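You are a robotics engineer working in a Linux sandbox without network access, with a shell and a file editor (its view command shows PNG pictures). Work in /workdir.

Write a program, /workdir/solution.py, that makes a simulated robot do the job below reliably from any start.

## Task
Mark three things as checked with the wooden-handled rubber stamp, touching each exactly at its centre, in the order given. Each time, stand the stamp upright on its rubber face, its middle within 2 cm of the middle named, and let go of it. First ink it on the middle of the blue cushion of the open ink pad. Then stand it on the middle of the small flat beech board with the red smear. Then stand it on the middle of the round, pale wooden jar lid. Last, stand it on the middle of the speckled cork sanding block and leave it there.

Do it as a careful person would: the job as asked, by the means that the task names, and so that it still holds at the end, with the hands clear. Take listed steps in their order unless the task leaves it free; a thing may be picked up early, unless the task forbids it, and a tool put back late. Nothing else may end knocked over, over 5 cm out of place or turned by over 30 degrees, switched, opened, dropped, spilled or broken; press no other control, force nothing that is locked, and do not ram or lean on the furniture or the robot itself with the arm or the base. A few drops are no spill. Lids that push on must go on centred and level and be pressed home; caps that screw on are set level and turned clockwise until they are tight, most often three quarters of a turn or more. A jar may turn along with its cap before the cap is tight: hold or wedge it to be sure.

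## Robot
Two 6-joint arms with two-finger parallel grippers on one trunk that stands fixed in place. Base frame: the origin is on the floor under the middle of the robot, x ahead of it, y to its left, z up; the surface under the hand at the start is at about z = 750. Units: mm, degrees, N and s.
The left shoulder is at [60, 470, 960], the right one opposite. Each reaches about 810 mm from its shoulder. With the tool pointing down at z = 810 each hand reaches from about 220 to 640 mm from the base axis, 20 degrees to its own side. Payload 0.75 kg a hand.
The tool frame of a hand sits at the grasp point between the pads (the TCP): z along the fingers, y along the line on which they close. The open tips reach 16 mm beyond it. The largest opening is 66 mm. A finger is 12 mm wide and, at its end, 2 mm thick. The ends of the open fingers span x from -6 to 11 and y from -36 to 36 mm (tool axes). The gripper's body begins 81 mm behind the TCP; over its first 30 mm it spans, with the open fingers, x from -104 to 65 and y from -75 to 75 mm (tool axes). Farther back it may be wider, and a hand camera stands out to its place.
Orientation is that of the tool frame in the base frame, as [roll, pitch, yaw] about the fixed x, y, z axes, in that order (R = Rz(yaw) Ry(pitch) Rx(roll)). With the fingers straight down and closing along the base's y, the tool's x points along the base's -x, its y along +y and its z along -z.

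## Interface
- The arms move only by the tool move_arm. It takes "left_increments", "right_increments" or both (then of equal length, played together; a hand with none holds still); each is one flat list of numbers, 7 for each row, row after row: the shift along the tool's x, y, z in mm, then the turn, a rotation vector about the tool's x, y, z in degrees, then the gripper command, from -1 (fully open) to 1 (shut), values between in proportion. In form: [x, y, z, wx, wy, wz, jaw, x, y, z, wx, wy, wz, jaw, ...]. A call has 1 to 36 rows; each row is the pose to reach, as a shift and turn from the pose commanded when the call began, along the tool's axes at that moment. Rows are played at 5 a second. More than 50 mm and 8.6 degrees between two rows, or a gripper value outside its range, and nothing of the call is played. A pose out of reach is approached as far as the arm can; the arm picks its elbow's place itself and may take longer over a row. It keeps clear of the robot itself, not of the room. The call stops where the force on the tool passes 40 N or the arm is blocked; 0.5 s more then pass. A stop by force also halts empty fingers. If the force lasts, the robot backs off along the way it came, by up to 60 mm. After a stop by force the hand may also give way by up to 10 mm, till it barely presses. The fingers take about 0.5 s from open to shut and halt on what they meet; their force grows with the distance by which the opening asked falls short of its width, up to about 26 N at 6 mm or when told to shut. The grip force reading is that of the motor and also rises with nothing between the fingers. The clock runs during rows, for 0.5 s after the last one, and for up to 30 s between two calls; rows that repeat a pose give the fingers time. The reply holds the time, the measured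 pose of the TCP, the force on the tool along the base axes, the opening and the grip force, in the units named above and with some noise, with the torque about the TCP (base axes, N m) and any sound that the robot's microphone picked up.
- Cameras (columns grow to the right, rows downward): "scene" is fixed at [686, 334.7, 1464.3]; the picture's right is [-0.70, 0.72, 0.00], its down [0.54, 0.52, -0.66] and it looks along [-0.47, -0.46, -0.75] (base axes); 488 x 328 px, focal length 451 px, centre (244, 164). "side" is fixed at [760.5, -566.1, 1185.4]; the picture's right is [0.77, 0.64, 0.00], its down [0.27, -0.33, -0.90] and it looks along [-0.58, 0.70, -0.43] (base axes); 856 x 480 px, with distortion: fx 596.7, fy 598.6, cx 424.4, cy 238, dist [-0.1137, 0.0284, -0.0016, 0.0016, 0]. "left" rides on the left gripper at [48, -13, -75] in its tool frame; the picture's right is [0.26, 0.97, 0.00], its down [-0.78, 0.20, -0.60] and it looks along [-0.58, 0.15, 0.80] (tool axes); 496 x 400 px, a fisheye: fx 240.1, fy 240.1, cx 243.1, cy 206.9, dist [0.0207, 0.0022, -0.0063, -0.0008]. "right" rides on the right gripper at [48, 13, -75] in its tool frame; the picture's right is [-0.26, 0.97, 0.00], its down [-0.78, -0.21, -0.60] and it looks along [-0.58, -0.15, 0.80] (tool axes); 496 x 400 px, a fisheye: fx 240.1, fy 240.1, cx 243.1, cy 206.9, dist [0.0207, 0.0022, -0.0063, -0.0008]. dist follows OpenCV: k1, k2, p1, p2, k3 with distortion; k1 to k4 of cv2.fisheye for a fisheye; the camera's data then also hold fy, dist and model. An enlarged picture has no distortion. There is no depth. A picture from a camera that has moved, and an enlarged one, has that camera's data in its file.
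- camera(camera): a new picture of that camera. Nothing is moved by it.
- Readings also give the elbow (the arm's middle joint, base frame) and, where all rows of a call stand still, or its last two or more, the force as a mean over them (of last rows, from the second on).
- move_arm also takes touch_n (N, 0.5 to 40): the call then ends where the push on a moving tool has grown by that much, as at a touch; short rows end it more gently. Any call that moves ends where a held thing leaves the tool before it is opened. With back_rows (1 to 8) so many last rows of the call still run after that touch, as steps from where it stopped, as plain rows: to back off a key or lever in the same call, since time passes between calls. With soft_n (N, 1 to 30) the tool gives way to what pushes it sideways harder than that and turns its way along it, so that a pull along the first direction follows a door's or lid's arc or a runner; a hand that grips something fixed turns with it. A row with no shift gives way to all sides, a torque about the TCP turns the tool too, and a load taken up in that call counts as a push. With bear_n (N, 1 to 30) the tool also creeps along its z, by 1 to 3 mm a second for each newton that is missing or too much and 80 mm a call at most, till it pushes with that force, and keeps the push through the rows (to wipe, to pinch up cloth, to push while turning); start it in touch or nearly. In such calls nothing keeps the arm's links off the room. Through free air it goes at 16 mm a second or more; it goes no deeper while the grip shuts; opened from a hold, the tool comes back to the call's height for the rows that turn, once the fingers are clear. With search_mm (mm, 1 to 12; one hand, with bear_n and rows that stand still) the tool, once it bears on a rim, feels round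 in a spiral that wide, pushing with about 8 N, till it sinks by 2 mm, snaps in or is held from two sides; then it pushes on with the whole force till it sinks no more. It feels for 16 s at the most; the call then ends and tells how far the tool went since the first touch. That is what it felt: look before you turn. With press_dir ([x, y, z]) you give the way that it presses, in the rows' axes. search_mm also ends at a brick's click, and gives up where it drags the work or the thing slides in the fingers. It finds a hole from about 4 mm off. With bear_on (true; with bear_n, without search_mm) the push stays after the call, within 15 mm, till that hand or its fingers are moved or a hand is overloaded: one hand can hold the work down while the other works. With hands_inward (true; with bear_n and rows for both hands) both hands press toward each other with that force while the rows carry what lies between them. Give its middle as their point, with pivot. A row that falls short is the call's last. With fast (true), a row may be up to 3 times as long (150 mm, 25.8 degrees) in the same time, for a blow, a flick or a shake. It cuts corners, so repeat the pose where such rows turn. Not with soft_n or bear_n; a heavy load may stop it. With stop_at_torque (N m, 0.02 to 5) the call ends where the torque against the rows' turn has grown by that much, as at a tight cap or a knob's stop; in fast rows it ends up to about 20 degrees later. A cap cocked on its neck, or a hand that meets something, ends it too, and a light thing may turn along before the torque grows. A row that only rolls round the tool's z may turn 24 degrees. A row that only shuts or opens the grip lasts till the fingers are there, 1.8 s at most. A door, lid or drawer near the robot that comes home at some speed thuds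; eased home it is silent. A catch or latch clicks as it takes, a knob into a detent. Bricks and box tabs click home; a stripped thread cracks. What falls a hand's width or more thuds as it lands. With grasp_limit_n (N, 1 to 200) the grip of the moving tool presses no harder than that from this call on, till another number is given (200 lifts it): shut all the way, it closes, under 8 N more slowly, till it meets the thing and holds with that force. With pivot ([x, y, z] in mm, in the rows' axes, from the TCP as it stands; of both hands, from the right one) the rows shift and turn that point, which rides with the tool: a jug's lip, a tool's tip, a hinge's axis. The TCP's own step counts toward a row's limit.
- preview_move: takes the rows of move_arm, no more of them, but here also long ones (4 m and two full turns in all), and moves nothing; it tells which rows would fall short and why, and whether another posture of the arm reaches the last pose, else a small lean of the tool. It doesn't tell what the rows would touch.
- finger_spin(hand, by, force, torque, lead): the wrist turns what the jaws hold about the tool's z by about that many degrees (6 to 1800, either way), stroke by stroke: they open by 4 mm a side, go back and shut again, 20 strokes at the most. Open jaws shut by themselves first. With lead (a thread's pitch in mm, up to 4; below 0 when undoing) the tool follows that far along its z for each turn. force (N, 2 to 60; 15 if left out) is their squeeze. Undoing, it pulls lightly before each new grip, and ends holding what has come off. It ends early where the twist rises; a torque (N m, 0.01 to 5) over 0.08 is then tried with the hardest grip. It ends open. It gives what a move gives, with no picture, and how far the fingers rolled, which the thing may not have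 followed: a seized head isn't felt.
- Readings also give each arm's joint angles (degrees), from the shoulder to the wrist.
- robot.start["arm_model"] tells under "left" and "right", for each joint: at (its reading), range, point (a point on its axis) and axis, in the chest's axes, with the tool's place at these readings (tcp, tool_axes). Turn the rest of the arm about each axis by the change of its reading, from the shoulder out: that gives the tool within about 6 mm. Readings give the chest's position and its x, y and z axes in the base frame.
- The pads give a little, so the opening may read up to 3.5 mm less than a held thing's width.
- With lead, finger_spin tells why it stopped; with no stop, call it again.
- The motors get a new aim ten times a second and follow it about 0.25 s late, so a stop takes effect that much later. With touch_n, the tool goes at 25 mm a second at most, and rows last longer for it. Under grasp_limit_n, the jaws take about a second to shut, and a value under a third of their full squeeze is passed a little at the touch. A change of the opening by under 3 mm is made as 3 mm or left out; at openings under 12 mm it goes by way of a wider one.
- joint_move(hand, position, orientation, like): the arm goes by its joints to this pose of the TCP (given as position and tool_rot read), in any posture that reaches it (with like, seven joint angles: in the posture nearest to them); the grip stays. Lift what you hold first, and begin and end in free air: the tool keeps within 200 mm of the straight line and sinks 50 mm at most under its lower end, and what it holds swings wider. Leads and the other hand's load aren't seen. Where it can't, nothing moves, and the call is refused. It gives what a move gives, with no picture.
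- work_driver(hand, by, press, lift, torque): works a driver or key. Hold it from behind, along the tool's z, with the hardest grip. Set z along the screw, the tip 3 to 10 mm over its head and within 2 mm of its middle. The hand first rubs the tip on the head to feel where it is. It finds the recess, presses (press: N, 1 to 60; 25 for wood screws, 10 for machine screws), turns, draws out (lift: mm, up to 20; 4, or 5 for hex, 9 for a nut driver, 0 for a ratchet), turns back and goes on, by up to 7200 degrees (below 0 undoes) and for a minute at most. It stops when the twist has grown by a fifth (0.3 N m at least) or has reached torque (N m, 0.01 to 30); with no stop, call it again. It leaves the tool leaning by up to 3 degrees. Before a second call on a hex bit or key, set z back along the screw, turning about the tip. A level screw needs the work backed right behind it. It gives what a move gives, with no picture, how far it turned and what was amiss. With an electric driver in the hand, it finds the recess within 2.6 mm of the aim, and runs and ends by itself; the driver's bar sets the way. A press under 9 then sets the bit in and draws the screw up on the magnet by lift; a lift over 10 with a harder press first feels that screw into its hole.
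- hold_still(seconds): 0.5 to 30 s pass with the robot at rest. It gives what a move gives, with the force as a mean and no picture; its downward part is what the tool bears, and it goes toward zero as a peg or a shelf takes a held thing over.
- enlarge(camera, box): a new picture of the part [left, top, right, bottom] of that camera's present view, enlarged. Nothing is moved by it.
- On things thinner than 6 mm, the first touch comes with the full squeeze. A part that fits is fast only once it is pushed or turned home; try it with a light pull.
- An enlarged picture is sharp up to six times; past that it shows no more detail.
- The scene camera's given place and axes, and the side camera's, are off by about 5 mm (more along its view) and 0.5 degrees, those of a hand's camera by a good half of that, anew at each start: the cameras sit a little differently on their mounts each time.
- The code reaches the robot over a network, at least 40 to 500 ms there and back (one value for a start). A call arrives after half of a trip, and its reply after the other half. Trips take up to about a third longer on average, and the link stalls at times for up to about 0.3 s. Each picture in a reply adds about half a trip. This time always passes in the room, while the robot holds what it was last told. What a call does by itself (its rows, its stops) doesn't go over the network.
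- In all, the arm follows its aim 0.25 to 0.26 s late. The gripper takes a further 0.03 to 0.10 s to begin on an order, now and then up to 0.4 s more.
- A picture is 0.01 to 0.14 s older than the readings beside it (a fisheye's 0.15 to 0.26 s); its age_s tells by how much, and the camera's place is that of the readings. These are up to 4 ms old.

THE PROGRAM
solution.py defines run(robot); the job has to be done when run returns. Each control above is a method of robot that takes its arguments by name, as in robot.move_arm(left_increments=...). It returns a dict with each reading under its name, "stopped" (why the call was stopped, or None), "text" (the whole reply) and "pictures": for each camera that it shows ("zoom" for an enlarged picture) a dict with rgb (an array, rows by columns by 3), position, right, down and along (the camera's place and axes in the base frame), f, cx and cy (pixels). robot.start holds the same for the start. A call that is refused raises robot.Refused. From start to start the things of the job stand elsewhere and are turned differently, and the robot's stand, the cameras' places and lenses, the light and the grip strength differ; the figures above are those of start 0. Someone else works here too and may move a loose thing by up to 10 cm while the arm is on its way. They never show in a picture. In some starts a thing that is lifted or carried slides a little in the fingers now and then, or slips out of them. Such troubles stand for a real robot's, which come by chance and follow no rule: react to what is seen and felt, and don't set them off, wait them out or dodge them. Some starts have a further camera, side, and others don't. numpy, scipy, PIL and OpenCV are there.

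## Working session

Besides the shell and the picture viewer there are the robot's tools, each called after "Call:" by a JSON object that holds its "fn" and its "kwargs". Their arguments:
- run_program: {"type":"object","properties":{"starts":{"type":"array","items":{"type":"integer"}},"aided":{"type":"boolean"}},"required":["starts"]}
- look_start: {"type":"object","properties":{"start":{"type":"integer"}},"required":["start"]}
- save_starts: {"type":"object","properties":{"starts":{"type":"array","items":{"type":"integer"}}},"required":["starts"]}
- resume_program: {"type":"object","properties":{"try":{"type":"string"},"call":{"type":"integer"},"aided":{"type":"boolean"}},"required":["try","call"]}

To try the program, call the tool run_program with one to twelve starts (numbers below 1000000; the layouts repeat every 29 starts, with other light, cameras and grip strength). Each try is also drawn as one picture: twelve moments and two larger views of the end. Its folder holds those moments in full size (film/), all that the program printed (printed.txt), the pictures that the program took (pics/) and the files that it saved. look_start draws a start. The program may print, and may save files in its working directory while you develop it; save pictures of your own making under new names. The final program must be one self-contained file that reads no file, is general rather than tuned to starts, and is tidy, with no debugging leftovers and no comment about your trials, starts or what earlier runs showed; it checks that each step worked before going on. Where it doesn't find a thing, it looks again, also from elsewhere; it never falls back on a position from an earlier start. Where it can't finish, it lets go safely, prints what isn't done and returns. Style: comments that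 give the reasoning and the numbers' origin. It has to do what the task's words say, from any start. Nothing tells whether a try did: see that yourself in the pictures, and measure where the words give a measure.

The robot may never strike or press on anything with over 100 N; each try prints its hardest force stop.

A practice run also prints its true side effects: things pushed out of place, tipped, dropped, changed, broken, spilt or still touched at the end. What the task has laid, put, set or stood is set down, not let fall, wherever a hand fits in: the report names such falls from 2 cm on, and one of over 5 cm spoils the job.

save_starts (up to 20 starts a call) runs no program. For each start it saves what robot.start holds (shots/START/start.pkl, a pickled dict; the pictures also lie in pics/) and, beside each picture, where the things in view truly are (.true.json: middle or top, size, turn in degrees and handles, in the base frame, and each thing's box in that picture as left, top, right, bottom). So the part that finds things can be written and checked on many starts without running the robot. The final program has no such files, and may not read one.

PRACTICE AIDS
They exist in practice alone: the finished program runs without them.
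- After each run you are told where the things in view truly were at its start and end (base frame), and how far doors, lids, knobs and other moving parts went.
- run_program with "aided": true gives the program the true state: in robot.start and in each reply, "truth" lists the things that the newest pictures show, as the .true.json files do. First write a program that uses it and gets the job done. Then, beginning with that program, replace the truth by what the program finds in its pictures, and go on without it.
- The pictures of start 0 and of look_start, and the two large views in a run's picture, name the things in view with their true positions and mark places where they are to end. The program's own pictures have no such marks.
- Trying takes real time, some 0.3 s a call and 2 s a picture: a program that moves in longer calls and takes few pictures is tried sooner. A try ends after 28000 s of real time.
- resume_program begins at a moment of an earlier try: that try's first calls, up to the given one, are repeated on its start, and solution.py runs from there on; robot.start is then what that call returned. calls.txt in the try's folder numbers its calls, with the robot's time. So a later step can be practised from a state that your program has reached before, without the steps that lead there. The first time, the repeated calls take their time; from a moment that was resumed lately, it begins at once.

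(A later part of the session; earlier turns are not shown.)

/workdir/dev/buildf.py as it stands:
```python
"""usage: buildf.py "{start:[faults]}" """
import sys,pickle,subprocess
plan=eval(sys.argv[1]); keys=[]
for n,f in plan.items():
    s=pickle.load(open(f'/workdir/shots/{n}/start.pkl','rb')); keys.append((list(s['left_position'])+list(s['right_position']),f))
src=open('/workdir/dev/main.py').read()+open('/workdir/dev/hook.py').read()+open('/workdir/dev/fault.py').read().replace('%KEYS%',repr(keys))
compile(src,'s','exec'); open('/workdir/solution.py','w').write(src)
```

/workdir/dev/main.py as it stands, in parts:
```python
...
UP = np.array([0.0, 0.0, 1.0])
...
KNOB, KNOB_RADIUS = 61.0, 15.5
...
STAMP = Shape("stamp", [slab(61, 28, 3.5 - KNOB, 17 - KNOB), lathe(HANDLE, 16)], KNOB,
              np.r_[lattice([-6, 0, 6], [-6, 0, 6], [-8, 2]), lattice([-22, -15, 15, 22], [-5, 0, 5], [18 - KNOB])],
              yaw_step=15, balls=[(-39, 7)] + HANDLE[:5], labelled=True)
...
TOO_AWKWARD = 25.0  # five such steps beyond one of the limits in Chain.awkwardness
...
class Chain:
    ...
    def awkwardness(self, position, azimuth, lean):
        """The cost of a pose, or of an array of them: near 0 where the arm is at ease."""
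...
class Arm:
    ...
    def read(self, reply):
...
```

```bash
        cost = (np.max(way + [approach], axis=0) + 0.5 * (way[0] + way[-1]) + (lean / 22) ** 2
                + (wrap(last - first - twist, 180) / slack) ** 2)
        best = cost.argmin()
        return cost[best], lean[best], first[best], last[best]

    def plan_raising(self, stamp, leans=None, firsts=None):
        """Likewise for a fallen stamp: the fingers close square to its handle, so that it can swing between them."""
        leans = np.arange(-15, 36, 5.0) if leans is None else leans
        lean, azimuth = lattice(leans, np.arange(-130, 131, 5.0) if firsts is None else firsts).T
        way = [self.awkwardness(stamp.position + 85 * UP, azimuth, lean + more) for more in np.linspace(0, UNWIND, 3)]
        approach = self.awkwardness(stamp.position - 100 * pointing(azimuth, lean), azimuth, lean)
        heading = np.degrees(np.arctan2(stamp.axes[1, 2], stamp.axes[0, 2]))
        cost = np.max(way + [approach], axis=0) + (lean / 22) ** 2 + (wrap(azimuth - heading, 180) / 4) ** 2
        best = cost.argmin()
        return cost[best], lean[best], azimuth[best], azimuth[best]


class Arm:
    """One arm and its gripper.

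    Friction and weight leave each joint up to a few degrees behind its command, by an amount that depends on the way
    it last turned. That lag is noted after each free move and added to the next, so that the tool goes where it is
    sent instead of a centimetre below.
    """

    def __init__(self, robot, side):
        self.robot, self.side = robot, side
        self.chain = Chain(robot.start, side)
        # It rests high up on its own side, out of the way of the other arm and of the fixed cameras.
        self.home = np.array([340.0, 380.0 * np.sign(self.chain.shoulder[1]), 1000.0])
        self.read(robot.start)
        self.note_attitude()
        self.command, self.jaw = (self.position, self.axes), OPEN
        self.lag = np.zeros((2, 6))  # of each joint, after turning back and after turning forward
        self.lead = np.zeros(6)  # by which the present command runs ahead
        self.sag = 0.0  # true height less read height, as last seen
        self.midline = 0.0  # the tool y at which the camera shows the middle between the fingers

    def read(self, reply):
        self.position = np.array(reply[self.side + "_position"])
        self.axes = Rot.from_euler("xyz", reply[self.side + "_tool_rot"], degrees=True).as_matrix()
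        self.width = reply[self.side + "_grip_width"]
        # The model is only good to 6 mm, so the angles used are those with which it gives just the pose that is read.
        angles = np.array(reply[self.side + "_joint angles"])[self.chain.used]
        joints = self.chain.inverse(self.position, self.axes, angles)
        self.joints = angles if joints is None else joints

    def note_attitude(self):
        self.azimuth = np.degrees(np.arctan2(-self.axes[0, 1], self.axes[1, 1]))
        self.lean = np.degrees(np.arctan2(self.axes[:, 2] @ pointing(self.azimuth, 90), -self.axes[2, 2]))

    @property
    def holding(self):
        """The knob is 31 mm across and the pads give a little; empty fingers shut to 0."""
        return self.jaw == SHUT and 18 < self.width < 36

    def play(self, poses, **options):
        """Command these poses in turn, within the limits of 50 mm and 8.6 degrees a row and 36 rows a call."""
        path = [self.command]
        for position, axes in poses:
            begin, before = path[-1]
            spin = Rot.from_matrix(axes @ before.T).as_rotvec(degrees=True)
            count = int(max(np.linalg.norm(position - begin) / 45, np.linalg.norm(spin) / 8)) + 1
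            path += [(begin + (position - begin) * k / count, turn(spin * k / count) @ before)
                     for k in range(1, count + 1)]
        for first in range(1, len(path), 36):
            (origin, frame), part = path[first - 1], path[first:first + 36]
            rows = [[*(position - origin) @ frame, *Rot.from_matrix(frame.T @ axes).as_rotvec(degrees=True), self.jaw]
                    for position, axes in part]
            reply = self.robot.move_arm(**{self.side + "_increments": np.ravel(rows).tolist()}, **options)
            self.read(reply)
            self.command = part[-1]
            if reply["stopped"]:
                # The command is now the pose reached, with the arm's weight but no way of turning behind it.
                self.lead = self.lag.mean(axis=0)
                self.command = self.chain.forward(self.joints + self.lead)[:2]
                self.note_attitude()
                raise Setback(f"the {self.side} arm's move ended early ({reply['stopped']})")

    def move(self, position, azimuth=None, lean=None, step=20.0, learn=True):
        """Go in a straight line, by `step` mm and 5 degrees a row at most. Don't `learn` where the tool may touch."""
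        begin = np.r_[self.position, self.azimuth, self.lean]
        end = np.r_[position, self.azimuth if azimuth is None else azimuth, self.lean if lean is None else lean]
        count = int(max(np.linalg.norm((end - begin)[:3]) / step, np.linalg.norm((end - begin)[3:]) / 5)) + 1
        joints = anchor = before = self.joints
        way, lead, poses = np.zeros(6), self.lead, []
        for pose in np.linspace(begin, end, count + 1)[1:]:
            last, joints = joints, self.chain.inverse(pose[:3], tool_axes(*pose[3:]), joints)
            if joints is None or np.abs(joints - last).max() > 30:  # such a jump in one row is the wrist flipping over
                raise Setback(f"the {self.side} arm can't reach {np.round(pose[:3])}")
            moving = np.abs(joints - anchor) > 0.08  # about 1 mm at the arm's length
            way, anchor = np.where(moving, np.sign(joints - anchor), way), np.where(moving, joints, anchor)
            lead = np.where(way > 0, self.lag[1], np.where(way < 0, self.lag[0], lead))
            poses.append(self.chain.forward(joints + lead)[:2])
        self.azimuth, self.lean, self.lead = end[3], end[4], lead
        self.play(poses + poses[-1:])  # the arm follows a row late
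        if learn:
            # A joint tells its lag if it has moved, or has stuck short. Over 4 degrees is an obstacle, not friction.
            telling = np.maximum(np.abs(self.joints - before), np.abs(self.joints - joints)) > 0.15
            for j in np.flatnonzero((way != 0) & telling):
                self.lag[int(way[j] > 0), j] = np.clip(joints[j] + lead[j] - self.joints[j], -4, 4)

    def settle(self, position, azimuth=None, lean=None, step=20.0, tolerance=2.0):
        """Move, and move again with the lag just noted until the reading agrees."""
        for _ in range(4):
            self.move(position, azimuth, lean, step)
            if np.linalg.norm(self.position - position) < tolerance:
                break

    def grip(self, jaw, force=200):
        """Open or shut; a force of 200 means no limit. The fingers take 0.5 s, and longer under 8 N."""
        self.jaw = jaw
        self.play([self.command] * (3 if force > 8 else 10), grasp_limit_n=force)

    def rise(self, height):
        """Go up, and a little toward the shoulder so as not to run out of reach."""
        if self.position[2] < height - 10:
            way = UP - 0.3 * pointing(self.chain.bearing(self.position), 90)
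            self.move(self.position + (height - self.position[2]) * way, step=25)

    def park(self):
        if np.linalg.norm(self.position - self.home) > 50:
            self.rise(940)  # 80 mm over the stamp on the highest target
            self.move(self.home, 0, 0, step=35)

    def look_at(self, spot):
        """Point the fingers at a spot from 220 mm, from where the camera takes in about half a metre of table."""
        azimuth, lean = lattice(self.chain.bearing(spot) + np.arange(-40, 41, 10.0), np.arange(0, 46, 5.0)).T
        places = spot - 220 * pointing(azimuth, lean)
        best = (self.chain.awkwardness(places, azimuth, lean) + (lean / 22) ** 2).argmin()
        self.rise(920)
        self.move(places[best], azimuth[best], lean[best], step=35)

    def touch_down(self, gap):
        """Lower until the load stands on something, expected `gap` below. False if nothing is met 9 mm past that.

        The force reading is mostly friction. But the joints are soft, so a 3 mm step that the tool doesn't follow is
        a touch of a few newtons. A sticking joint can swallow one step, so above the expected height it takes two.
        """
        floor = self.position[2] - gap
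        if gap > 9:
            self.move(self.position - (gap - 8) * UP, step=5, learn=False)
        stalls = 0
        for _ in range(20):
            height, (position, axes) = self.position[2], self.command
            self.play([(position - 3 * UP, axes)] * 2)
            stalls = stalls + 1 if height - self.position[2] < 0.7 else 0
            if stalls >= (1 if height < floor + 3 else 2):
                return True
            if self.position[2] < floor - 9:
                break
        return False


# ----------------------------------------------------------------------------------------------------------- the job

# Where to look for things, in order: a hand's camera over a spot (x, y), or a fixed one. The first two cover the
# bench between them; the rest show it from other sides.
LOOKS = [("left", 390, 150), ("right", 390, -130), ("left", 380, 0), ("scene",), ("side",), ("right", 380, 20),
         ("left", 520, 60), ("right", 520, -100), ("left", 300, 150), ("right", 300, -150), ("left", 430, 280),
         ("right", 430, -280)]
# How far the TCP goes past the middle of the knob. Standing, the knob then sits deep between the pads; lying, it is
# only 15.5 mm over the table, and the finger tips reach 16 mm beyond the TCP.
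DEPTH, DEPTH_FALLEN = 4.0, -7.0


class Job:
    """What is known of the things, and the steps that take the stamp from one target to the next."""

    def __init__(self, robot):
        self.robot = robot
        self.arms = {side: Arm(robot, side) for side in ("left", "right")}
        self.arm = self.arms["left"]  # the one at work
        self.fixed = [camera for camera in ("scene", "side") if camera in robot.start["pictures"]]
        self.known = {}  # each shape where it was last seen
        self.hold = None  # the stamp's place and axes in the tool's frame, while it is held
        self.grasp = None  # the same as it was when the fingers shut
        self.source = None  # the spot from which it was last picked up
        self.lost = None  # where it went missing, if it may have fallen over since it was last stood on a target

    def use(self, arm):
        """Work with this arm and get the other out of the way; with None, both."""
        for other in self.arms.values():
            if other is not arm:
                other.park()
        self.arm = arm or self.arm

    # Finding things

    def view(self, camera):
        return View(self.robot.camera(camera=camera)["pictures"][camera], self.arms.get(camera))

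    def close_up(self, camera, view, spot):
        """An enlarged picture round a spot, at 0.55 mm a pixel: fine enough for grain and speckles."""
        size = np.array(view.open.shape[::-1])
        half = np.minimum(0.55 / view.pixel(spot), 1) * size / 2
        middle = np.clip(view.project(spot), half, size - half)
        box = np.round(np.r_[middle - half, middle + half]).astype(int).tolist()
        return View(self.robot.enlarge(camera=camera, box=box)["pictures"]["zoom"], self.arms.get(camera))

    def carried(self, view):
        """The held stamp, where the working arm's camera has it."""
        return Thing(STAMP, view.tcp + view.tool @ self.hold[0], view.tool @ self.hold[1], GRIPPED)

    def spot_standing(self, camera, view, shape, least):
        """Search a wide view for hints of a thing, and give the best that scores over `least` when enlarged."""
        def blocker(picture):
            return self.carried(picture) if self.hold and camera == self.arm.side else None

        def plausible(thing):
            sharp = camera in self.fixed or view.pixel(thing.position) < 1.9  # a fisheye is too coarse beyond 450 mm
            buried = any(target.covers(thing.foot) and thing.foot[2] < target.position[2] - 5 for target in targets)
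            return thing.score > (0.4 if shape is STAMP else 0.6) and sharp and not buried

        # Anything may stand on the table, and the stamp also on a target once it has been moved.
        targets = [self.known[s] for s in TARGETS if s in self.known and shape is STAMP]
        areas = [(np.r_[BENCH.mean(axis=0), TABLE + shape.height], BENCH[1, 1])]
        if self.source is not None:
            areas += [(target.position + KNOB * UP, 70) for target in targets]
        hints = [thing for middle, radius in areas
                 for thing, _ in matches(view, Thing(shape, middle, LEVEL), radius, blocker(view)) if plausible(thing)]
        best = None
        for hint in sorted(hints, key=lambda thing: -thing.score)[:3]:
            close = self.close_up(camera, view, hint.position)
            thing = locate(close, hint, 30, blocker(close), expected=False)
            merit = thing.score * min(1, thing.seen / 0.7) if thing else 0  # a half-hidden one waits for a better view
            if merit > least:
                best, least = thing, merit
            if merit > 0.8:
                break
        return best

    def spot_dropped(self, camera, view):
        """The stamp however it lies, within 170 mm (twice its length) of where it was lost."""
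        for knob in knobs(view, self.lost, 170):
            stamp = locate_tumbled(self.close_up(camera, view, knob.position), knob.position, 30)
            if stamp:
                return stamp
        return None

    def scan(self, camera, shapes):
        view = self.view(camera)
        for shape in shapes:
            if shape is STAMP and self.lost is not None:
                # Parts of a fallen stamp look like a standing one, so the bar is as high as for a fallen one.
                thing = self.spot_standing(camera, view, shape, 0.72) or self.spot_dropped(camera, view)
            else:
                thing = self.spot_standing(camera, view, shape, 0.55 if shape is STAMP else 0.75)
            if thing:
                self.known[shape] = thing

    def find(self, shapes):
        """Look from one place after another for those of these things that aren't known."""
        for camera, *spot in LOOKS:
            missing = [shape for shape in shapes if shape not in self.known]
            if missing and spot:
                self.use(self.arms[camera])
                self.arm.look_at(np.r_[spot, TABLE])
                self.scan(camera, missing)
            elif missing and camera in self.fixed:
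                self.use(None)
                self.scan(camera, missing)

    # Picking the stamp up

    def plan(self, arm, shape, **fixed):
        stamp, target = self.known[STAMP], self.known[shape]
        if stamp.fallen and not self.hold:
            return arm.chain.plan_raising(stamp, **fixed)
        goal = target.position + KNOB * UP
        return arm.chain.plan(stamp.position, goal, target.yaw - stamp.yaw, YAW_SLACK[shape], **fixed)

    def spot_stamp(self, radius, any_way_up=False):
        """See the stamp again from the hand. If someone has moved it, look round from farther back and start over."""
        view, last = self.view(self.arm.side), self.known.pop(STAMP)
        stamp = (any_way_up and locate_tumbled(view, last.position, radius)) or locate(view, last, radius)
        if not stamp:
            self.arm.move(self.arm.position - 60 * self.arm.axes[:, 2])
            self.scan(self.arm.side, [STAMP])
            raise Setback("the stamp isn't where it was")
        self.known[STAMP], self.arm.sag = stamp, view.error[2]
        return view, stamp

    def approach(self, shape):
        """Bring the arm that suits this carry to 100 mm from the knob; choose again if the near view changes much."""
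        for _ in range(3):
            plans = {arm: self.plan(arm, shape) for arm in self.arms.values()}
            arm = min(plans, key=lambda a: plans[a][0] + (a is not self.arm))  # changing hands costs one unit
            _, lean, azimuth, _ = plans[arm]
            self.use(arm)
            knob = self.known[STAMP].position
            arm.rise(knob[2] + 80)
            arm.settle(knob - 100 * pointing(azimuth, lean), azimuth, lean, step=30, tolerance=6)
            # A first sighting may be 45 mm out: 6 degrees over 400 mm.
            view, stamp = self.spot_stamp(45, any_way_up=self.lost is not None)
            error = view.error
            target = locate(view, self.known[shape], 50, stamp)
            view.correct(error)
            if target and target.seen > 0.7 and view.pixel(target.position) < 1.5:
                self.known[shape] = target
            if self.plan(arm, shape, leans=[lean], firsts=[azimuth])[0] < self.plan(arm, shape)[0] + 2.5:
                break
        return view, stamp

    def pick(self, shape):
        """Take the stamp by its knob, with a grip from which it can be stood on this target."""
        view, stamp = self.approach(shape)
        arm = self.arm
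        depth = DEPTH_FALLEN if stamp.fallen else DEPTH
        # Look again at 50 mm, with the tips still clear of the knob, and again round it. Shutting 3.5 mm off centre
        # only nudges the stamp into the middle.
        for distance in (50, -depth, -depth):
            shift = stamp.position - view.tcp - view.tool @ [0, arm.midline, distance]
            if np.linalg.norm(shift) > 3.5:
                arm.settle(arm.position + shift, step=12)
                view, stamp = self.spot_stamp(15)
        x, _, z = (stamp.position - view.tcp) @ view.tool
        self.source = stamp.foot - 14 * stamp.fallen * UP  # on its side, the foot is half the base's width up
        self.hold = self.grasp = np.array([x, arm.midline, z]), view.tool.T @ stamp.axes
        arm.grip(SHUT)
        self.check_grip()
        if stamp.fallen:
            self.swing_upright(stamp)

    def swing_upright(self, stamp):
        """Lift a fallen stamp by its length and let its base swing down in a light grip.

        The pads' friction stops it about UNWIND short of plumb. So the wrist turns on by as much while the grip is
        light, and back once it is firm again.
        """
        arm = self.arm
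        foot_ahead = stamp.axes[:, 2] @ pointing(arm.azimuth, 90) < 0
        wound, unwound = (arm.lean + UNWIND, arm.lean) if foot_ahead else (arm.lean, arm.lean + UNWIND)
        upright = Rot.align_vectors(UP, stamp.axes[:, 2])[0].as_matrix() @ stamp.axes
        self.hold = self.grasp = self.grasp[0], tool_axes(arm.azimuth, unwound).T @ upright
        above = arm.position + 85 * UP
        arm.settle(above, step=12, tolerance=6)
        arm.grip(SHUT, force=1)
        arm.move(above, lean=wound)
        arm.grip(SHUT)
        arm.move(above, lean=unwound)
        self.check_grip()

    def check_grip(self):
        if not self.arm.holding:
            raise Setback("the stamp isn't in the fingers")

    # Carrying it and setting it down

    def look_in_hand(self):
        """A new picture, and from it how the stamp now sits in the fingers."""
        self.check_grip()
        view = self.view(self.arm.side)
        self.hold = self.grasp  # each look starts from the grasp, so that one bad fit doesn't mislead the next
        hold = in_fingers(view, self.carried(view))
        if hold:
            # A held knob is midway between the fingers, which shows how the camera sits on its mount.
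            self.hold, self.arm.midline = hold, np.clip(hold[0][1], -5, 5)
        return view

    def held_foot(self, axes):
        """From the TCP to the middle of the rubber face, with the tool in these axes."""
        return axes @ (self.hold[0] - KNOB * self.hold[1][:, 2])

    def foot_height(self):
        return self.arm.position[2] + self.arm.sag + self.held_foot(self.arm.axes)[2]

    def travel(self, spot, azimuth=None):
        """Carry the stamp to over a spot, only 18 mm above what lies on the way, so that a slip is a short fall."""
        arm = self.arm
        azimuth = arm.azimuth if azimuth is None else azimuth
        way = np.linspace(arm.position + self.held_foot(arm.axes), spot, 20)
        # A target is on the way within 125 mm: half its diagonal, half the stamp's, and 25 mm of error. The ink pad's
        # rim, 16 mm high, and small parts as low as that may be anywhere.
        tops = [self.known[s].position[2] for s in TARGETS if s in self.known
                and np.linalg.norm((way - self.known[s].position)[:, :2], axis=1).min() < 125]
        height = max(tops + [TABLE + 16]) + 18
        if self.foot_height() < height - 4:
            arm.settle(arm.position + (height - self.foot_height()) * UP, step=12, tolerance=4)
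        goal = np.r_[spot[:2], height - arm.sag] - self.held_foot(tool_axes(azimuth, arm.lean))
        arm.settle(goal, azimuth, tolerance=8)
        self.check_grip()

    def spot_target(self, view, shape, sighted):
        """The target under the carried stamp, or None if it isn't there."""
        last = self.known[shape]
        target = locate(view, last, 45, self.carried(view))
        if target and target.spread < 1.8:
            return target
        # Too little shows to find it afresh. If it has just been `sighted`, it is enough that those edges still fit.
        target = Thing(shape, last.position, last.axes)
        fit(view, [target], [view.clear_of(self.carried(view))])
        return target if sighted and target.score > 0.8 * np.clip(target.seen / SHARE, 0.35, 1) else None

    def aim(self, shape, sighted):
        """Line the rubber face up 14 mm over the target's middle. Gives the gap left, or None if the target is gone."""
        arm = self.arm
        for look in range(6):
            view = self.look_in_hand()
            target = self.spot_target(view, shape, sighted or look > 0)
            if not target:
                return None
            stamp = self.carried(view)
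            self.known[shape], arm.sag = target, view.error[2]
            shift = target.position - stamp.foot
            miss, gap = np.linalg.norm(shift[:2]), -shift[2]
            # The stamp settles on its face from up to 25 degrees. If it has swung by over 10, the wrist leans it back
            # as far as the arm allows, high enough for the base's corners to stay clear.
            swing = np.degrees(np.arcsin(stamp.axes[:, 2] @ pointing(arm.azimuth, 90)))
            leans = arm.lean + swing * np.linspace(0, 1, 9)
            cost = arm.chain.awkwardness(arm.position, arm.azimuth, leans) + ((leans - leans[-1]) / 4) ** 2
            lean = leans[cost.argmin()]
            if abs(swing) > 10 and abs(lean - arm.lean) > 5 and look < 3:
                arm.settle(arm.position + max(0, 22 - gap) * UP, lean=lean)
            elif miss < 3 + look and gap < 21:  # the bar eases, as the arm can't take very small steps
                return gap
            else:
                arm.settle(arm.position + shift + (14 if miss < 15 else max(gap, 14)) * UP, step=12)
        raise Setback(f"the stamp won't line up with the {shape.name}")

    def seek(self, shape):
        """Look for a target that is hidden or was moved (by up to 100 mm), from beside and behind its old place.

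        True if it was seen near and well enough to be followed from there.
        """
        arm, last = self.arm, self.known[shape]
        ahead, outward = pointing(arm.azimuth, 90), pointing(arm.azimuth + 90, 90) * np.sign(arm.home[1])
        # Going no nearer to the robot than the things are keeps the stamp over the table and the hand off the trunk.
        nearest = min(self.source[0], *(thing.position[0] for thing in self.known.values()))
        for back, aside in (50, 70), (50, -70), (150, 0):
            spot = last.position - back * ahead + aside * outward
            self.travel(np.r_[max(spot[0], nearest), spot[1:]])
            view = self.view(arm.side)
            target = locate(view, last, 130, self.carried(view))
            if target and target.spread < 4:
                self.known[shape] = target
                return target.spread < 1.8 and np.linalg.norm((target.position - view.tcp)[:2]) < 120
        del self.known[shape]
        for camera in self.fixed:
            if shape not in self.known:
                self.scan(camera, [shape])
        return False

    def deliver(self, shape):
        """Stand the held stamp on a target and let go. If this grip won't do, put it back to be picked up anew."""
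        arm, sighted = self.arm, False
        for _ in range(4):
            if shape not in self.known:
                break
            self.known[STAMP] = Thing(STAMP, arm.position, arm.axes @ self.hold[1])
            azimuth = self.plan(arm, shape, leans=[arm.lean], firsts=[arm.azimuth])[3]
            if arm.chain.awkwardness(self.known[shape].position + KNOB * UP, azimuth, arm.lean) > TOO_AWKWARD:
                break
            try:
                self.travel(self.known[shape].position, azimuth)
                gap = self.aim(shape, sighted)
                if gap is None:
                    sighted = self.seek(shape)
                down = gap is not None and arm.touch_down(gap)
            except Setback as reason:
                print(f"The carry to the {shape.name} was broken off: {reason}.")
                down = False
            self.check_grip()
            if down:
                self.let_go(self.known[shape].position)
                return
        self.put_back()
        raise Setback(f"couldn't bring the stamp to the {shape.name} with this grip")

    def let_go(self, spot):
        """Open, and back off along the fingers by 65 mm: clear of the knob, with stamp and target in view."""
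        arm = self.arm
        self.hold, self.known[STAMP] = None, Thing(STAMP, spot + KNOB * UP, LEVEL)
        arm.grip(OPEN)
        arm.move(arm.position - 65 * arm.axes[:, 2], step=15, learn=False)

    def put_back(self):
        """Set the stamp down where it came from, or failing that on whatever is under it."""
        arm = self.arm
        azimuth = arm.chain.plan(arm.position, self.source + KNOB * UP, 0, np.inf, [arm.lean], [arm.azimuth])[3]
        try:
            self.travel(self.source, azimuth)
            down = arm.touch_down(self.foot_height() - self.source[2])
        except Setback:
            self.check_grip()
            down = False
        while not down and self.foot_height() > TABLE - 10:
            down = arm.touch_down(9)  # a gap this small is all felt in slow steps
        self.let_go(self.source)

    # Checking

    def near_views(self):
        arm = self.arm
        yield self.view(arm.side)
        arm.move(arm.position - 50 * arm.axes[:, 2] + 20 * UP)
        yield self.view(arm.side)

    def far_views(self):
        """Views of the stamp once the hand has gone; only if the fixed cameras can't tell does it come back to look."""
        arm, spot = self.arm, self.known[STAMP].position - KNOB / 2 * UP
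        arm.park()
        for camera in self.fixed:
            yield self.close_up(camera, self.view(camera), spot)
        arm.look_at(spot)
        yield self.close_up(arm.side, self.view(arm.side), spot)

    def check(self, shape, views):
        """How far the stamp stands from the target's middle, by the first of these views that shows it to be right."""
        stamp = miss = None
        for view in views:
            stamp = locate(view, self.known[STAMP], 40)  # this only fits an upright stamp at the target's height
            target = stamp and locate(view, self.known[shape], 40, stamp)
            if target:
                fit(view, [stamp, target], [view.open, view.clear_of(stamp)])
                self.known.update({STAMP: stamp, shape: target})
                miss = np.linalg.norm((stamp.foot - target.position)[:2])
                if miss < TOLERANCE:
                    return miss
        if miss is not None:
            raise Setback(f"the stamp stands {miss:.0f} mm off the middle of the {shape.name}")
        self.lost = self.known.pop(shape if stamp else STAMP).position
        raise Setback(f"can't see the stamp standing on the {shape.name}")

    # One target, from start to end

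    def note_loss(self):
        """The stamp is out of the fingers: look at once where it went, and at the targets, which it may have hit."""
        arm = self.arm
        self.hold, self.lost = None, arm.position
        self.known.pop(STAMP, None)
        arm.grip(OPEN)
        arm.look_at(np.r_[self.lost[:2], TABLE])
        self.scan(arm.side, TARGETS + [STAMP])

    def sight(self, shape):
        """Make sure that the stamp and this target are known. False if one can't be found from anywhere."""
        # The first search takes in all targets, so that the stamp is carried clear of them.
        self.find(TARGETS + [STAMP] if self.source is None else [shape, STAMP])
        if STAMP not in self.known and self.lost is not None:
            self.lost = None  # it isn't near where it was lost, so search the whole bench
            self.find([STAMP])
        missing = [s.name for s in (shape, STAMP) if s not in self.known]
        if missing:
            print(f"Can't find the {' or the '.join(missing)}.")
        return not missing

    def stamp(self, shape):
        """Stand the stamp on this target and see that it stands there. False if eight attempts don't do it."""
        for _ in range(8):
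            try:
                if self.hold and not self.arm.holding:
                    self.note_loss()
                if not self.hold:
                    if not self.sight(shape):
                        return False
                    self.pick(shape)
                self.deliver(shape)
                miss = self.check(shape, self.near_views())
                if shape is TARGETS[-1]:  # there it has to stay, with the hands clear
                    self.check(shape, self.far_views())
                print(f"The stamp stands on the {shape.name}, {miss:.0f} mm from its middle.")
                self.lost = None
                return True
            except (Setback, self.robot.Refused) as reason:
                print(f"Setback at the {shape.name}: {reason}.")
        return False

    def finish(self):
        """Set down what is still held and take both hands away."""
        for _ in range(3):
            try:
                if self.hold and self.arm.holding:
                    self.put_back()
                self.use(None)
                return
            except (Setback, self.robot.Refused) as reason:
                print(f"The hands aren't clear: {reason}.")


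def run(robot):
    job = Job(robot)
    to_do = list(TARGETS)
    while to_do and job.stamp(to_do[0]):  # the order matters, so a target that can't be done ends the job
        to_do.pop(0)
    job.finish()
    if to_do:
        print("Not done: standing the stamp on the " + ", the ".join(shape.name for shape in to_do) + ".")
E
cat dev/part1.py dev/part2.py > dev/main.py; rm dev/part1.py dev/part2.py; python3 -m py_compile dev/main.py; awk 'length>120{print FILENAME": "FNR": "length}' dev/main.py; wc dev/main.py
python3 - <<'E'
import ast,difflib
def norm(p,ren={}):
    src=open(p).read()
    for a,b in ren.items(): src=src.replace(a,b)
    t=ast.parse(src)
    for n in ast.walk(t):
        if isinstance(n,(ast.FunctionDef,ast.ClassDef,ast.Module)) and n.body and isinstance(n.body[0],ast.Expr) and isinstance(n.body[0].value,ast.Constant):
            n.body=n.body[1:] or [ast.Pass()]
    return ast.unparse(t).split('\n')
a=norm('/workdir/dev/main_v4.py',{'TURNED':'STAMP_LIKE'}); b=norm('/workdir/dev/main.py')
d=[l[:170] for l in difflib.unified_diff(a,b,lineterm='',n=0) if not l.startswith('@@') and l.strip() not in '+-']
print(len(d)); print('\n'.join(d[:135]))
E
```

```text
 1209  8749 66687 dev/main.py
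268
--- 
+++ 
+OPEN, SHUT = (-1.0, 1.0)
-OPEN, SHUT = (-1.0, 1.0)
+TOLERANCE = 15.0
-            for edges in ((rings, around, faces[:-1], faces[1:]), (rings[:-1], rise, np.roll(sides, 1, axis=1), sides)):
+            level_edges = (rings, around, faces[:-1], faces[1:])
+            rising_edges = (rings[:-1], rise, np.roll(sides, 1, axis=1), sides)
+            for edges in (level_edges, rising_edges):
-            rim |= (facing[1] < -0.15) & (np.abs((one * other).sum(1)) < 0.3) & (np.maximum(one[:, 2], other[:, 2]) > 0.99)
+            square, on_top = (np.abs((one * other).sum(1)) < 0.3, np.maximum(one[:, 2], other[:, 2]) > 0.99)
+            rim |= (facing[1] < -0.15) & square & on_top
-KNOB = 61.0
+KNOB, KNOB_RADIUS = (61.0, 15.5)
-STAMP = Shape('stamp', [slab(61, 28, 3.5 - KNOB, 17 - KNOB), lathe(HANDLE, 16)], KNOB, np.r_[lattice([-6, 0, 6], [-6, 0, 6], [-8, 2]), lattice([-22, -15, 15, 22], [-5, 0
+STAMP = Shape('stamp', [slab(61, 28, 3.5 - KNOB, 17 - KNOB), lathe(HANDLE, 16)], KNOB, np.r_[lattice([-6, 0, 6], [-6, 0, 6], [-8, 2]), lattice([-22, -15, 15, 22], [-5, 0
-BALL = Shape('knob', [lathe([(15.5 * np.sin(a), 15.5 * np.cos(a)) for a in np.radians(range(-75, 76, 25))], 16)], KNOB, lattice([-6, 0, 6], [-6, 0, 6], [-4, 4]), 180)
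+BALL = Shape('knob', [KNOB_RADIUS * lathe([(np.sin(a), np.cos(a)) for a in np.radians(range(-75, 76, 25))], 16)], KNOB, lattice([-6, 0, 6], [-6, 0, 6], [-4, 4]), yaw_ste
-LID = Shape('jar lid', [lathe([(-15, 50), (-2, 50), (0, 48)], 48)], 25, lathe([(0, r) for r in (20, 30, 40)], 48).reshape(-1, 3), 180)
+LID = Shape('jar lid', [lathe([(-15, 50), (-2, 50), (0, 48)], 48)], 25, lathe([(0, r) for r in (20, 30, 40)], 48).reshape(-1, 3), yaw_step=180)
-SHARE = 0.36
-ATTITUDES = Rot.from_euler('ZYZ', lattice(range(0, 360, 15), range(0, 109, 18), range(0, 180, 20)), degrees=True).as_matrix()
-UNWIND = 35.0
+ATTITUDES = Rot.from_euler('ZYZ', lattice(range(0, 360, 15), range(0, 109, 18), range(0, 180, 20)), True).as_matrix()
+SHARE = 0.36
-        rgb = cv2.GaussianBlur(picture['rgb'].astype(np.float32), (0, 0), 0.8)
+        self.map_colours()
+        self.mask_fingers(arm)
+        if arm:
+            self.correct(arm.sag * UP)
+    def map_colours(self):
+        rgb = cv2.GaussianBlur(self.picture['rgb'].astype(np.float32), (0, 0), 0.8)
-            rgb = np.where((low > 245)[..., None], rgb, rgb / np.median(grey / grey.mean(axis=1, keepdims=True), axis=0))
+            cast = np.median(grey / grey.mean(axis=1, keepdims=True), axis=0)
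+            rgb = np.where((low > 245)[..., None], rgb, rgb / cast)
-        self.open = np.ones(high.shape, np.uint8)
+    def mask_fingers(self, arm):
+        picture = self.picture
+        self.open = np.ones(self.rough.shape, np.uint8)
-            rows, columns = np.indices(high.shape)
+            rows, columns = np.indices(self.open.shape)
+            sections = ((16, (-6, 7), 3), (-40, (-20, 24), 27), (-70, (-25, 32), 45))
-                rings = [lattice(xs, side * (arm.width / 2 + np.array([0, thick])), [z]) @ arm.axes.T + arm.position for z, xs, thick in ((16, (-6, 7), 3), (-40, (-20, 2
+                rings = [lattice(xs, side * (arm.width / 2 + np.array([0, thick])), [z]) @ arm.axes.T + arm.position for z, xs, thick in sections]
-            self.correct(arm.sag * UP)
-        score = score * ramp((plain * seen).sum(axis=1) / np.maximum(seen.sum(axis=1), len(thing.shape.face) / 2), 0.0, 0.75)
+        plain = (plain * seen).sum(axis=1) / np.maximum(seen.sum(axis=1), len(thing.shape.face) / 2)
+        score = score * ramp(plain, 0.0, 0.75)
-    likely = (sample(cv2.blur(view.maps[shape.colour], (9, 9)), pixels) > 0.25) | (sample(view.open - mask, pixels) > 0)
+    likely = sample(cv2.blur(view.maps[shape.colour], (9, 9)), pixels) > 0.25
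+    likely |= sample(view.open - mask, pixels) > 0
-                score, _ = grade(view, Thing(shape, middle, turn(yaw * UP) @ model.axes), mask, reach, grid[at] - middle)
+                turned = Thing(shape, middle, turn(yaw * UP) @ model.axes)
+                score, _ = grade(view, turned, mask, reach, grid[at] - middle)
-            weights = lengths / 7 * (sure * seen).max(axis=1) * seen[:, 12] / ((1 + (2 * miss / span) ** 2) * (1 + pixel)) ** 2
+            sigma = (1 + pixel) * (1 + (2 * miss / span) ** 2)
+            weights = lengths / 7 * (sure * seen).max(axis=1) * seen[:, len(offsets) // 2] / sigma ** 2
+def accept(view, found, least):
+    thing, error = max(found, key=lambda match: match[0].score, default=(None, None))
+    if thing is None or thing.score < least:
+        return None
+    view.correct(error)
+    return thing
+def locate(view, model, radius, stamp=None, expected=True):
+    return accept(view, matches(view, model, radius, stamp, expected), 0.44 if model.shape is STAMP else 0.65)
-    heights = np.arange(15.5, 93, 7)
+    heights = np.arange(KNOB_RADIUS, KNOB + BLOCK.height + 2, 7)
-            lowest = heights + min((STAMP.parts[0] @ axes[2]).min(), -15.5)
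-            scores = scores * (-5 < lowest) * (lowest < 35)
+            lowest = heights + min((STAMP.parts[0] @ axes[2]).min(), -KNOB_RADIUS)
+            scores = scores * (-5 < lowest) * (lowest < BLOCK.height + 5)
-def accept(view, found, least):
-    thing, error = max(found, key=lambda match: match[0].score, default=(None, None))
-    if thing is None or thing.score < least:
-        return None
-    view.correct(error)
-    return thing
-def locate(view, model, radius, stamp=None, expected=True):
-    return accept(view, matches(view, model, radius, stamp, expected), 0.44 if model.shape is STAMP else 0.65)
+def over(value, free, step):
+    return (np.maximum(value - free, 0) / step) ** 2
+TOO_AWKWARD = 25.0
+UNWIND = 35.0
-        return np.degrees(np.arctan2(*(position - self.shoulder)[1::-1]))
+        x, y, _ = position - self.shoulder
+        return np.degrees(np.arctan2(y, x))
+        heel_x = heel[..., 0] - 75 * np.abs(np.sin(np.radians(azimuth)))
+        into_trunk = np.minimum(TRUNK_FRONT - heel_x, TRUNK_TOP - heel[..., 2])
-        into_trunk = np.minimum(TRUNK_FRONT - heel[..., 0] + 75 * np.abs(np.sin(np.radians(azimuth))), TRUNK_TOP - heel[..., 2])
-        def over(value, free, step):
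-            return (np.maximum(value - free, 0) / step) ** 2
-        lean, first, last = lattice(np.arange(0, 61, 5.0) if leans is None else leans, self.bearing(source) + swings if firsts is None else firsts, self.bearing(goal) + 
+        leans = np.arange(0, 61, 5.0) if leans is None else leans
+        firsts = self.bearing(source) + swings if firsts is None else firsts
+        lean, first, last = lattice(leans, firsts, self.bearing(goal) + swings).T
-        lean, azimuth = lattice(np.arange(-15, 36, 5.0) if leans is None else leans, np.arange(-130, 131, 5.0) if firsts is None else firsts).T
+        leans = np.arange(-15, 36, 5.0) if leans is None else leans
+        lean, azimuth = lattice(leans, np.arange(-130, 131, 5.0) if firsts is None else firsts).T
-        self.command = (self.position, self.axes)
-        self.jaw, self.sag, self.midline = (OPEN, 0.0, 0.0)
-        self.lag, self.lead = (np.zeros((2, 6)), np.zeros(6))
+        self.command, self.jaw = ((self.position, self.axes), OPEN)
+        self.lag = np.zeros((2, 6))
+        self.lead = np.zeros(6)
+        self.sag = 0.0
+        self.midline = 0.0
+    @property
+    def holding(self):
+        return self.jaw == SHUT and 18 < self.width < 36
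-                raise Setback(f"the {self.side} arm was stopped: {reply['stopped']}")
+                raise Setback(f"the {self.side} arm's move ended early ({reply['stopped']})")
-        joints = anchor = self.joints
+        joints = anchor = before = self.joints
-        before = self.joints
-            for j in np.flatnonzero((way != 0) & (np.maximum(np.abs(self.joints - before), np.abs(self.joints - joints)) > 0.15)):
+            telling = np.maximum(np.abs(self.joints - before), np.abs(self.joints - joints)) > 0.15
+            for j in np.flatnonzero((way != 0) & telling):
-            climb = height - self.position[2]
-            self.move(self.position + climb * (UP - 0.3 * pointing(self.chain.bearing(self.position), 90)), step=25)
+            way = UP - 0.3 * pointing(self.chain.bearing(self.position), 90)
+            self.move(self.position + (height - self.position[2]) * way, step=25)
-    @property
-    def holding(self):
-        return self.jaw == SHUT and 18 < self.width < 36
-DEPTH = 4.0
+DEPTH, DEPTH_FALLEN = (4.0, -7.0)
+        self.arm = self.arms['left']
-        self.arm = self.arms['left']
-        self.hold = self.grasp = self.source = self.lost = None
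+        self.hold = None
+        self.grasp = None
+        self.source = None
+        self.lost = None
-        self.arm = arm
+        self.arm = arm or self.arm
```

```bash
cd /workdir && python3 - <<'E'
s=open('dev/main.py').read()
a='''            if arm.chain.awkwardness(self.known[shape].position + KNOB * UP, azimuth, arm.lean) > TOO_AWKWARD:
                break
'''
b='''            awkwardness = arm.chain.awkwardness(self.known[shape].position + KNOB * UP, azimuth, arm.lean)
            if awkwardness > TOO_AWKWARD or self.known[STAMP].fallen:
                break
'''
assert a in s; open('dev/main.py','w').write(s.replace(a,b))
E
python3 dev/buildf.py "{0:[('drop',0,0.3,0.0,0)],3:[('target',1,70,60,20),('stamp',2,-60,70,0)],7:[('drop',1,0.3,0.0,0)],16:[('stamp',0,60,-70,30),('target',3,-50,80,0)]}"
```

```text
(no output)
```

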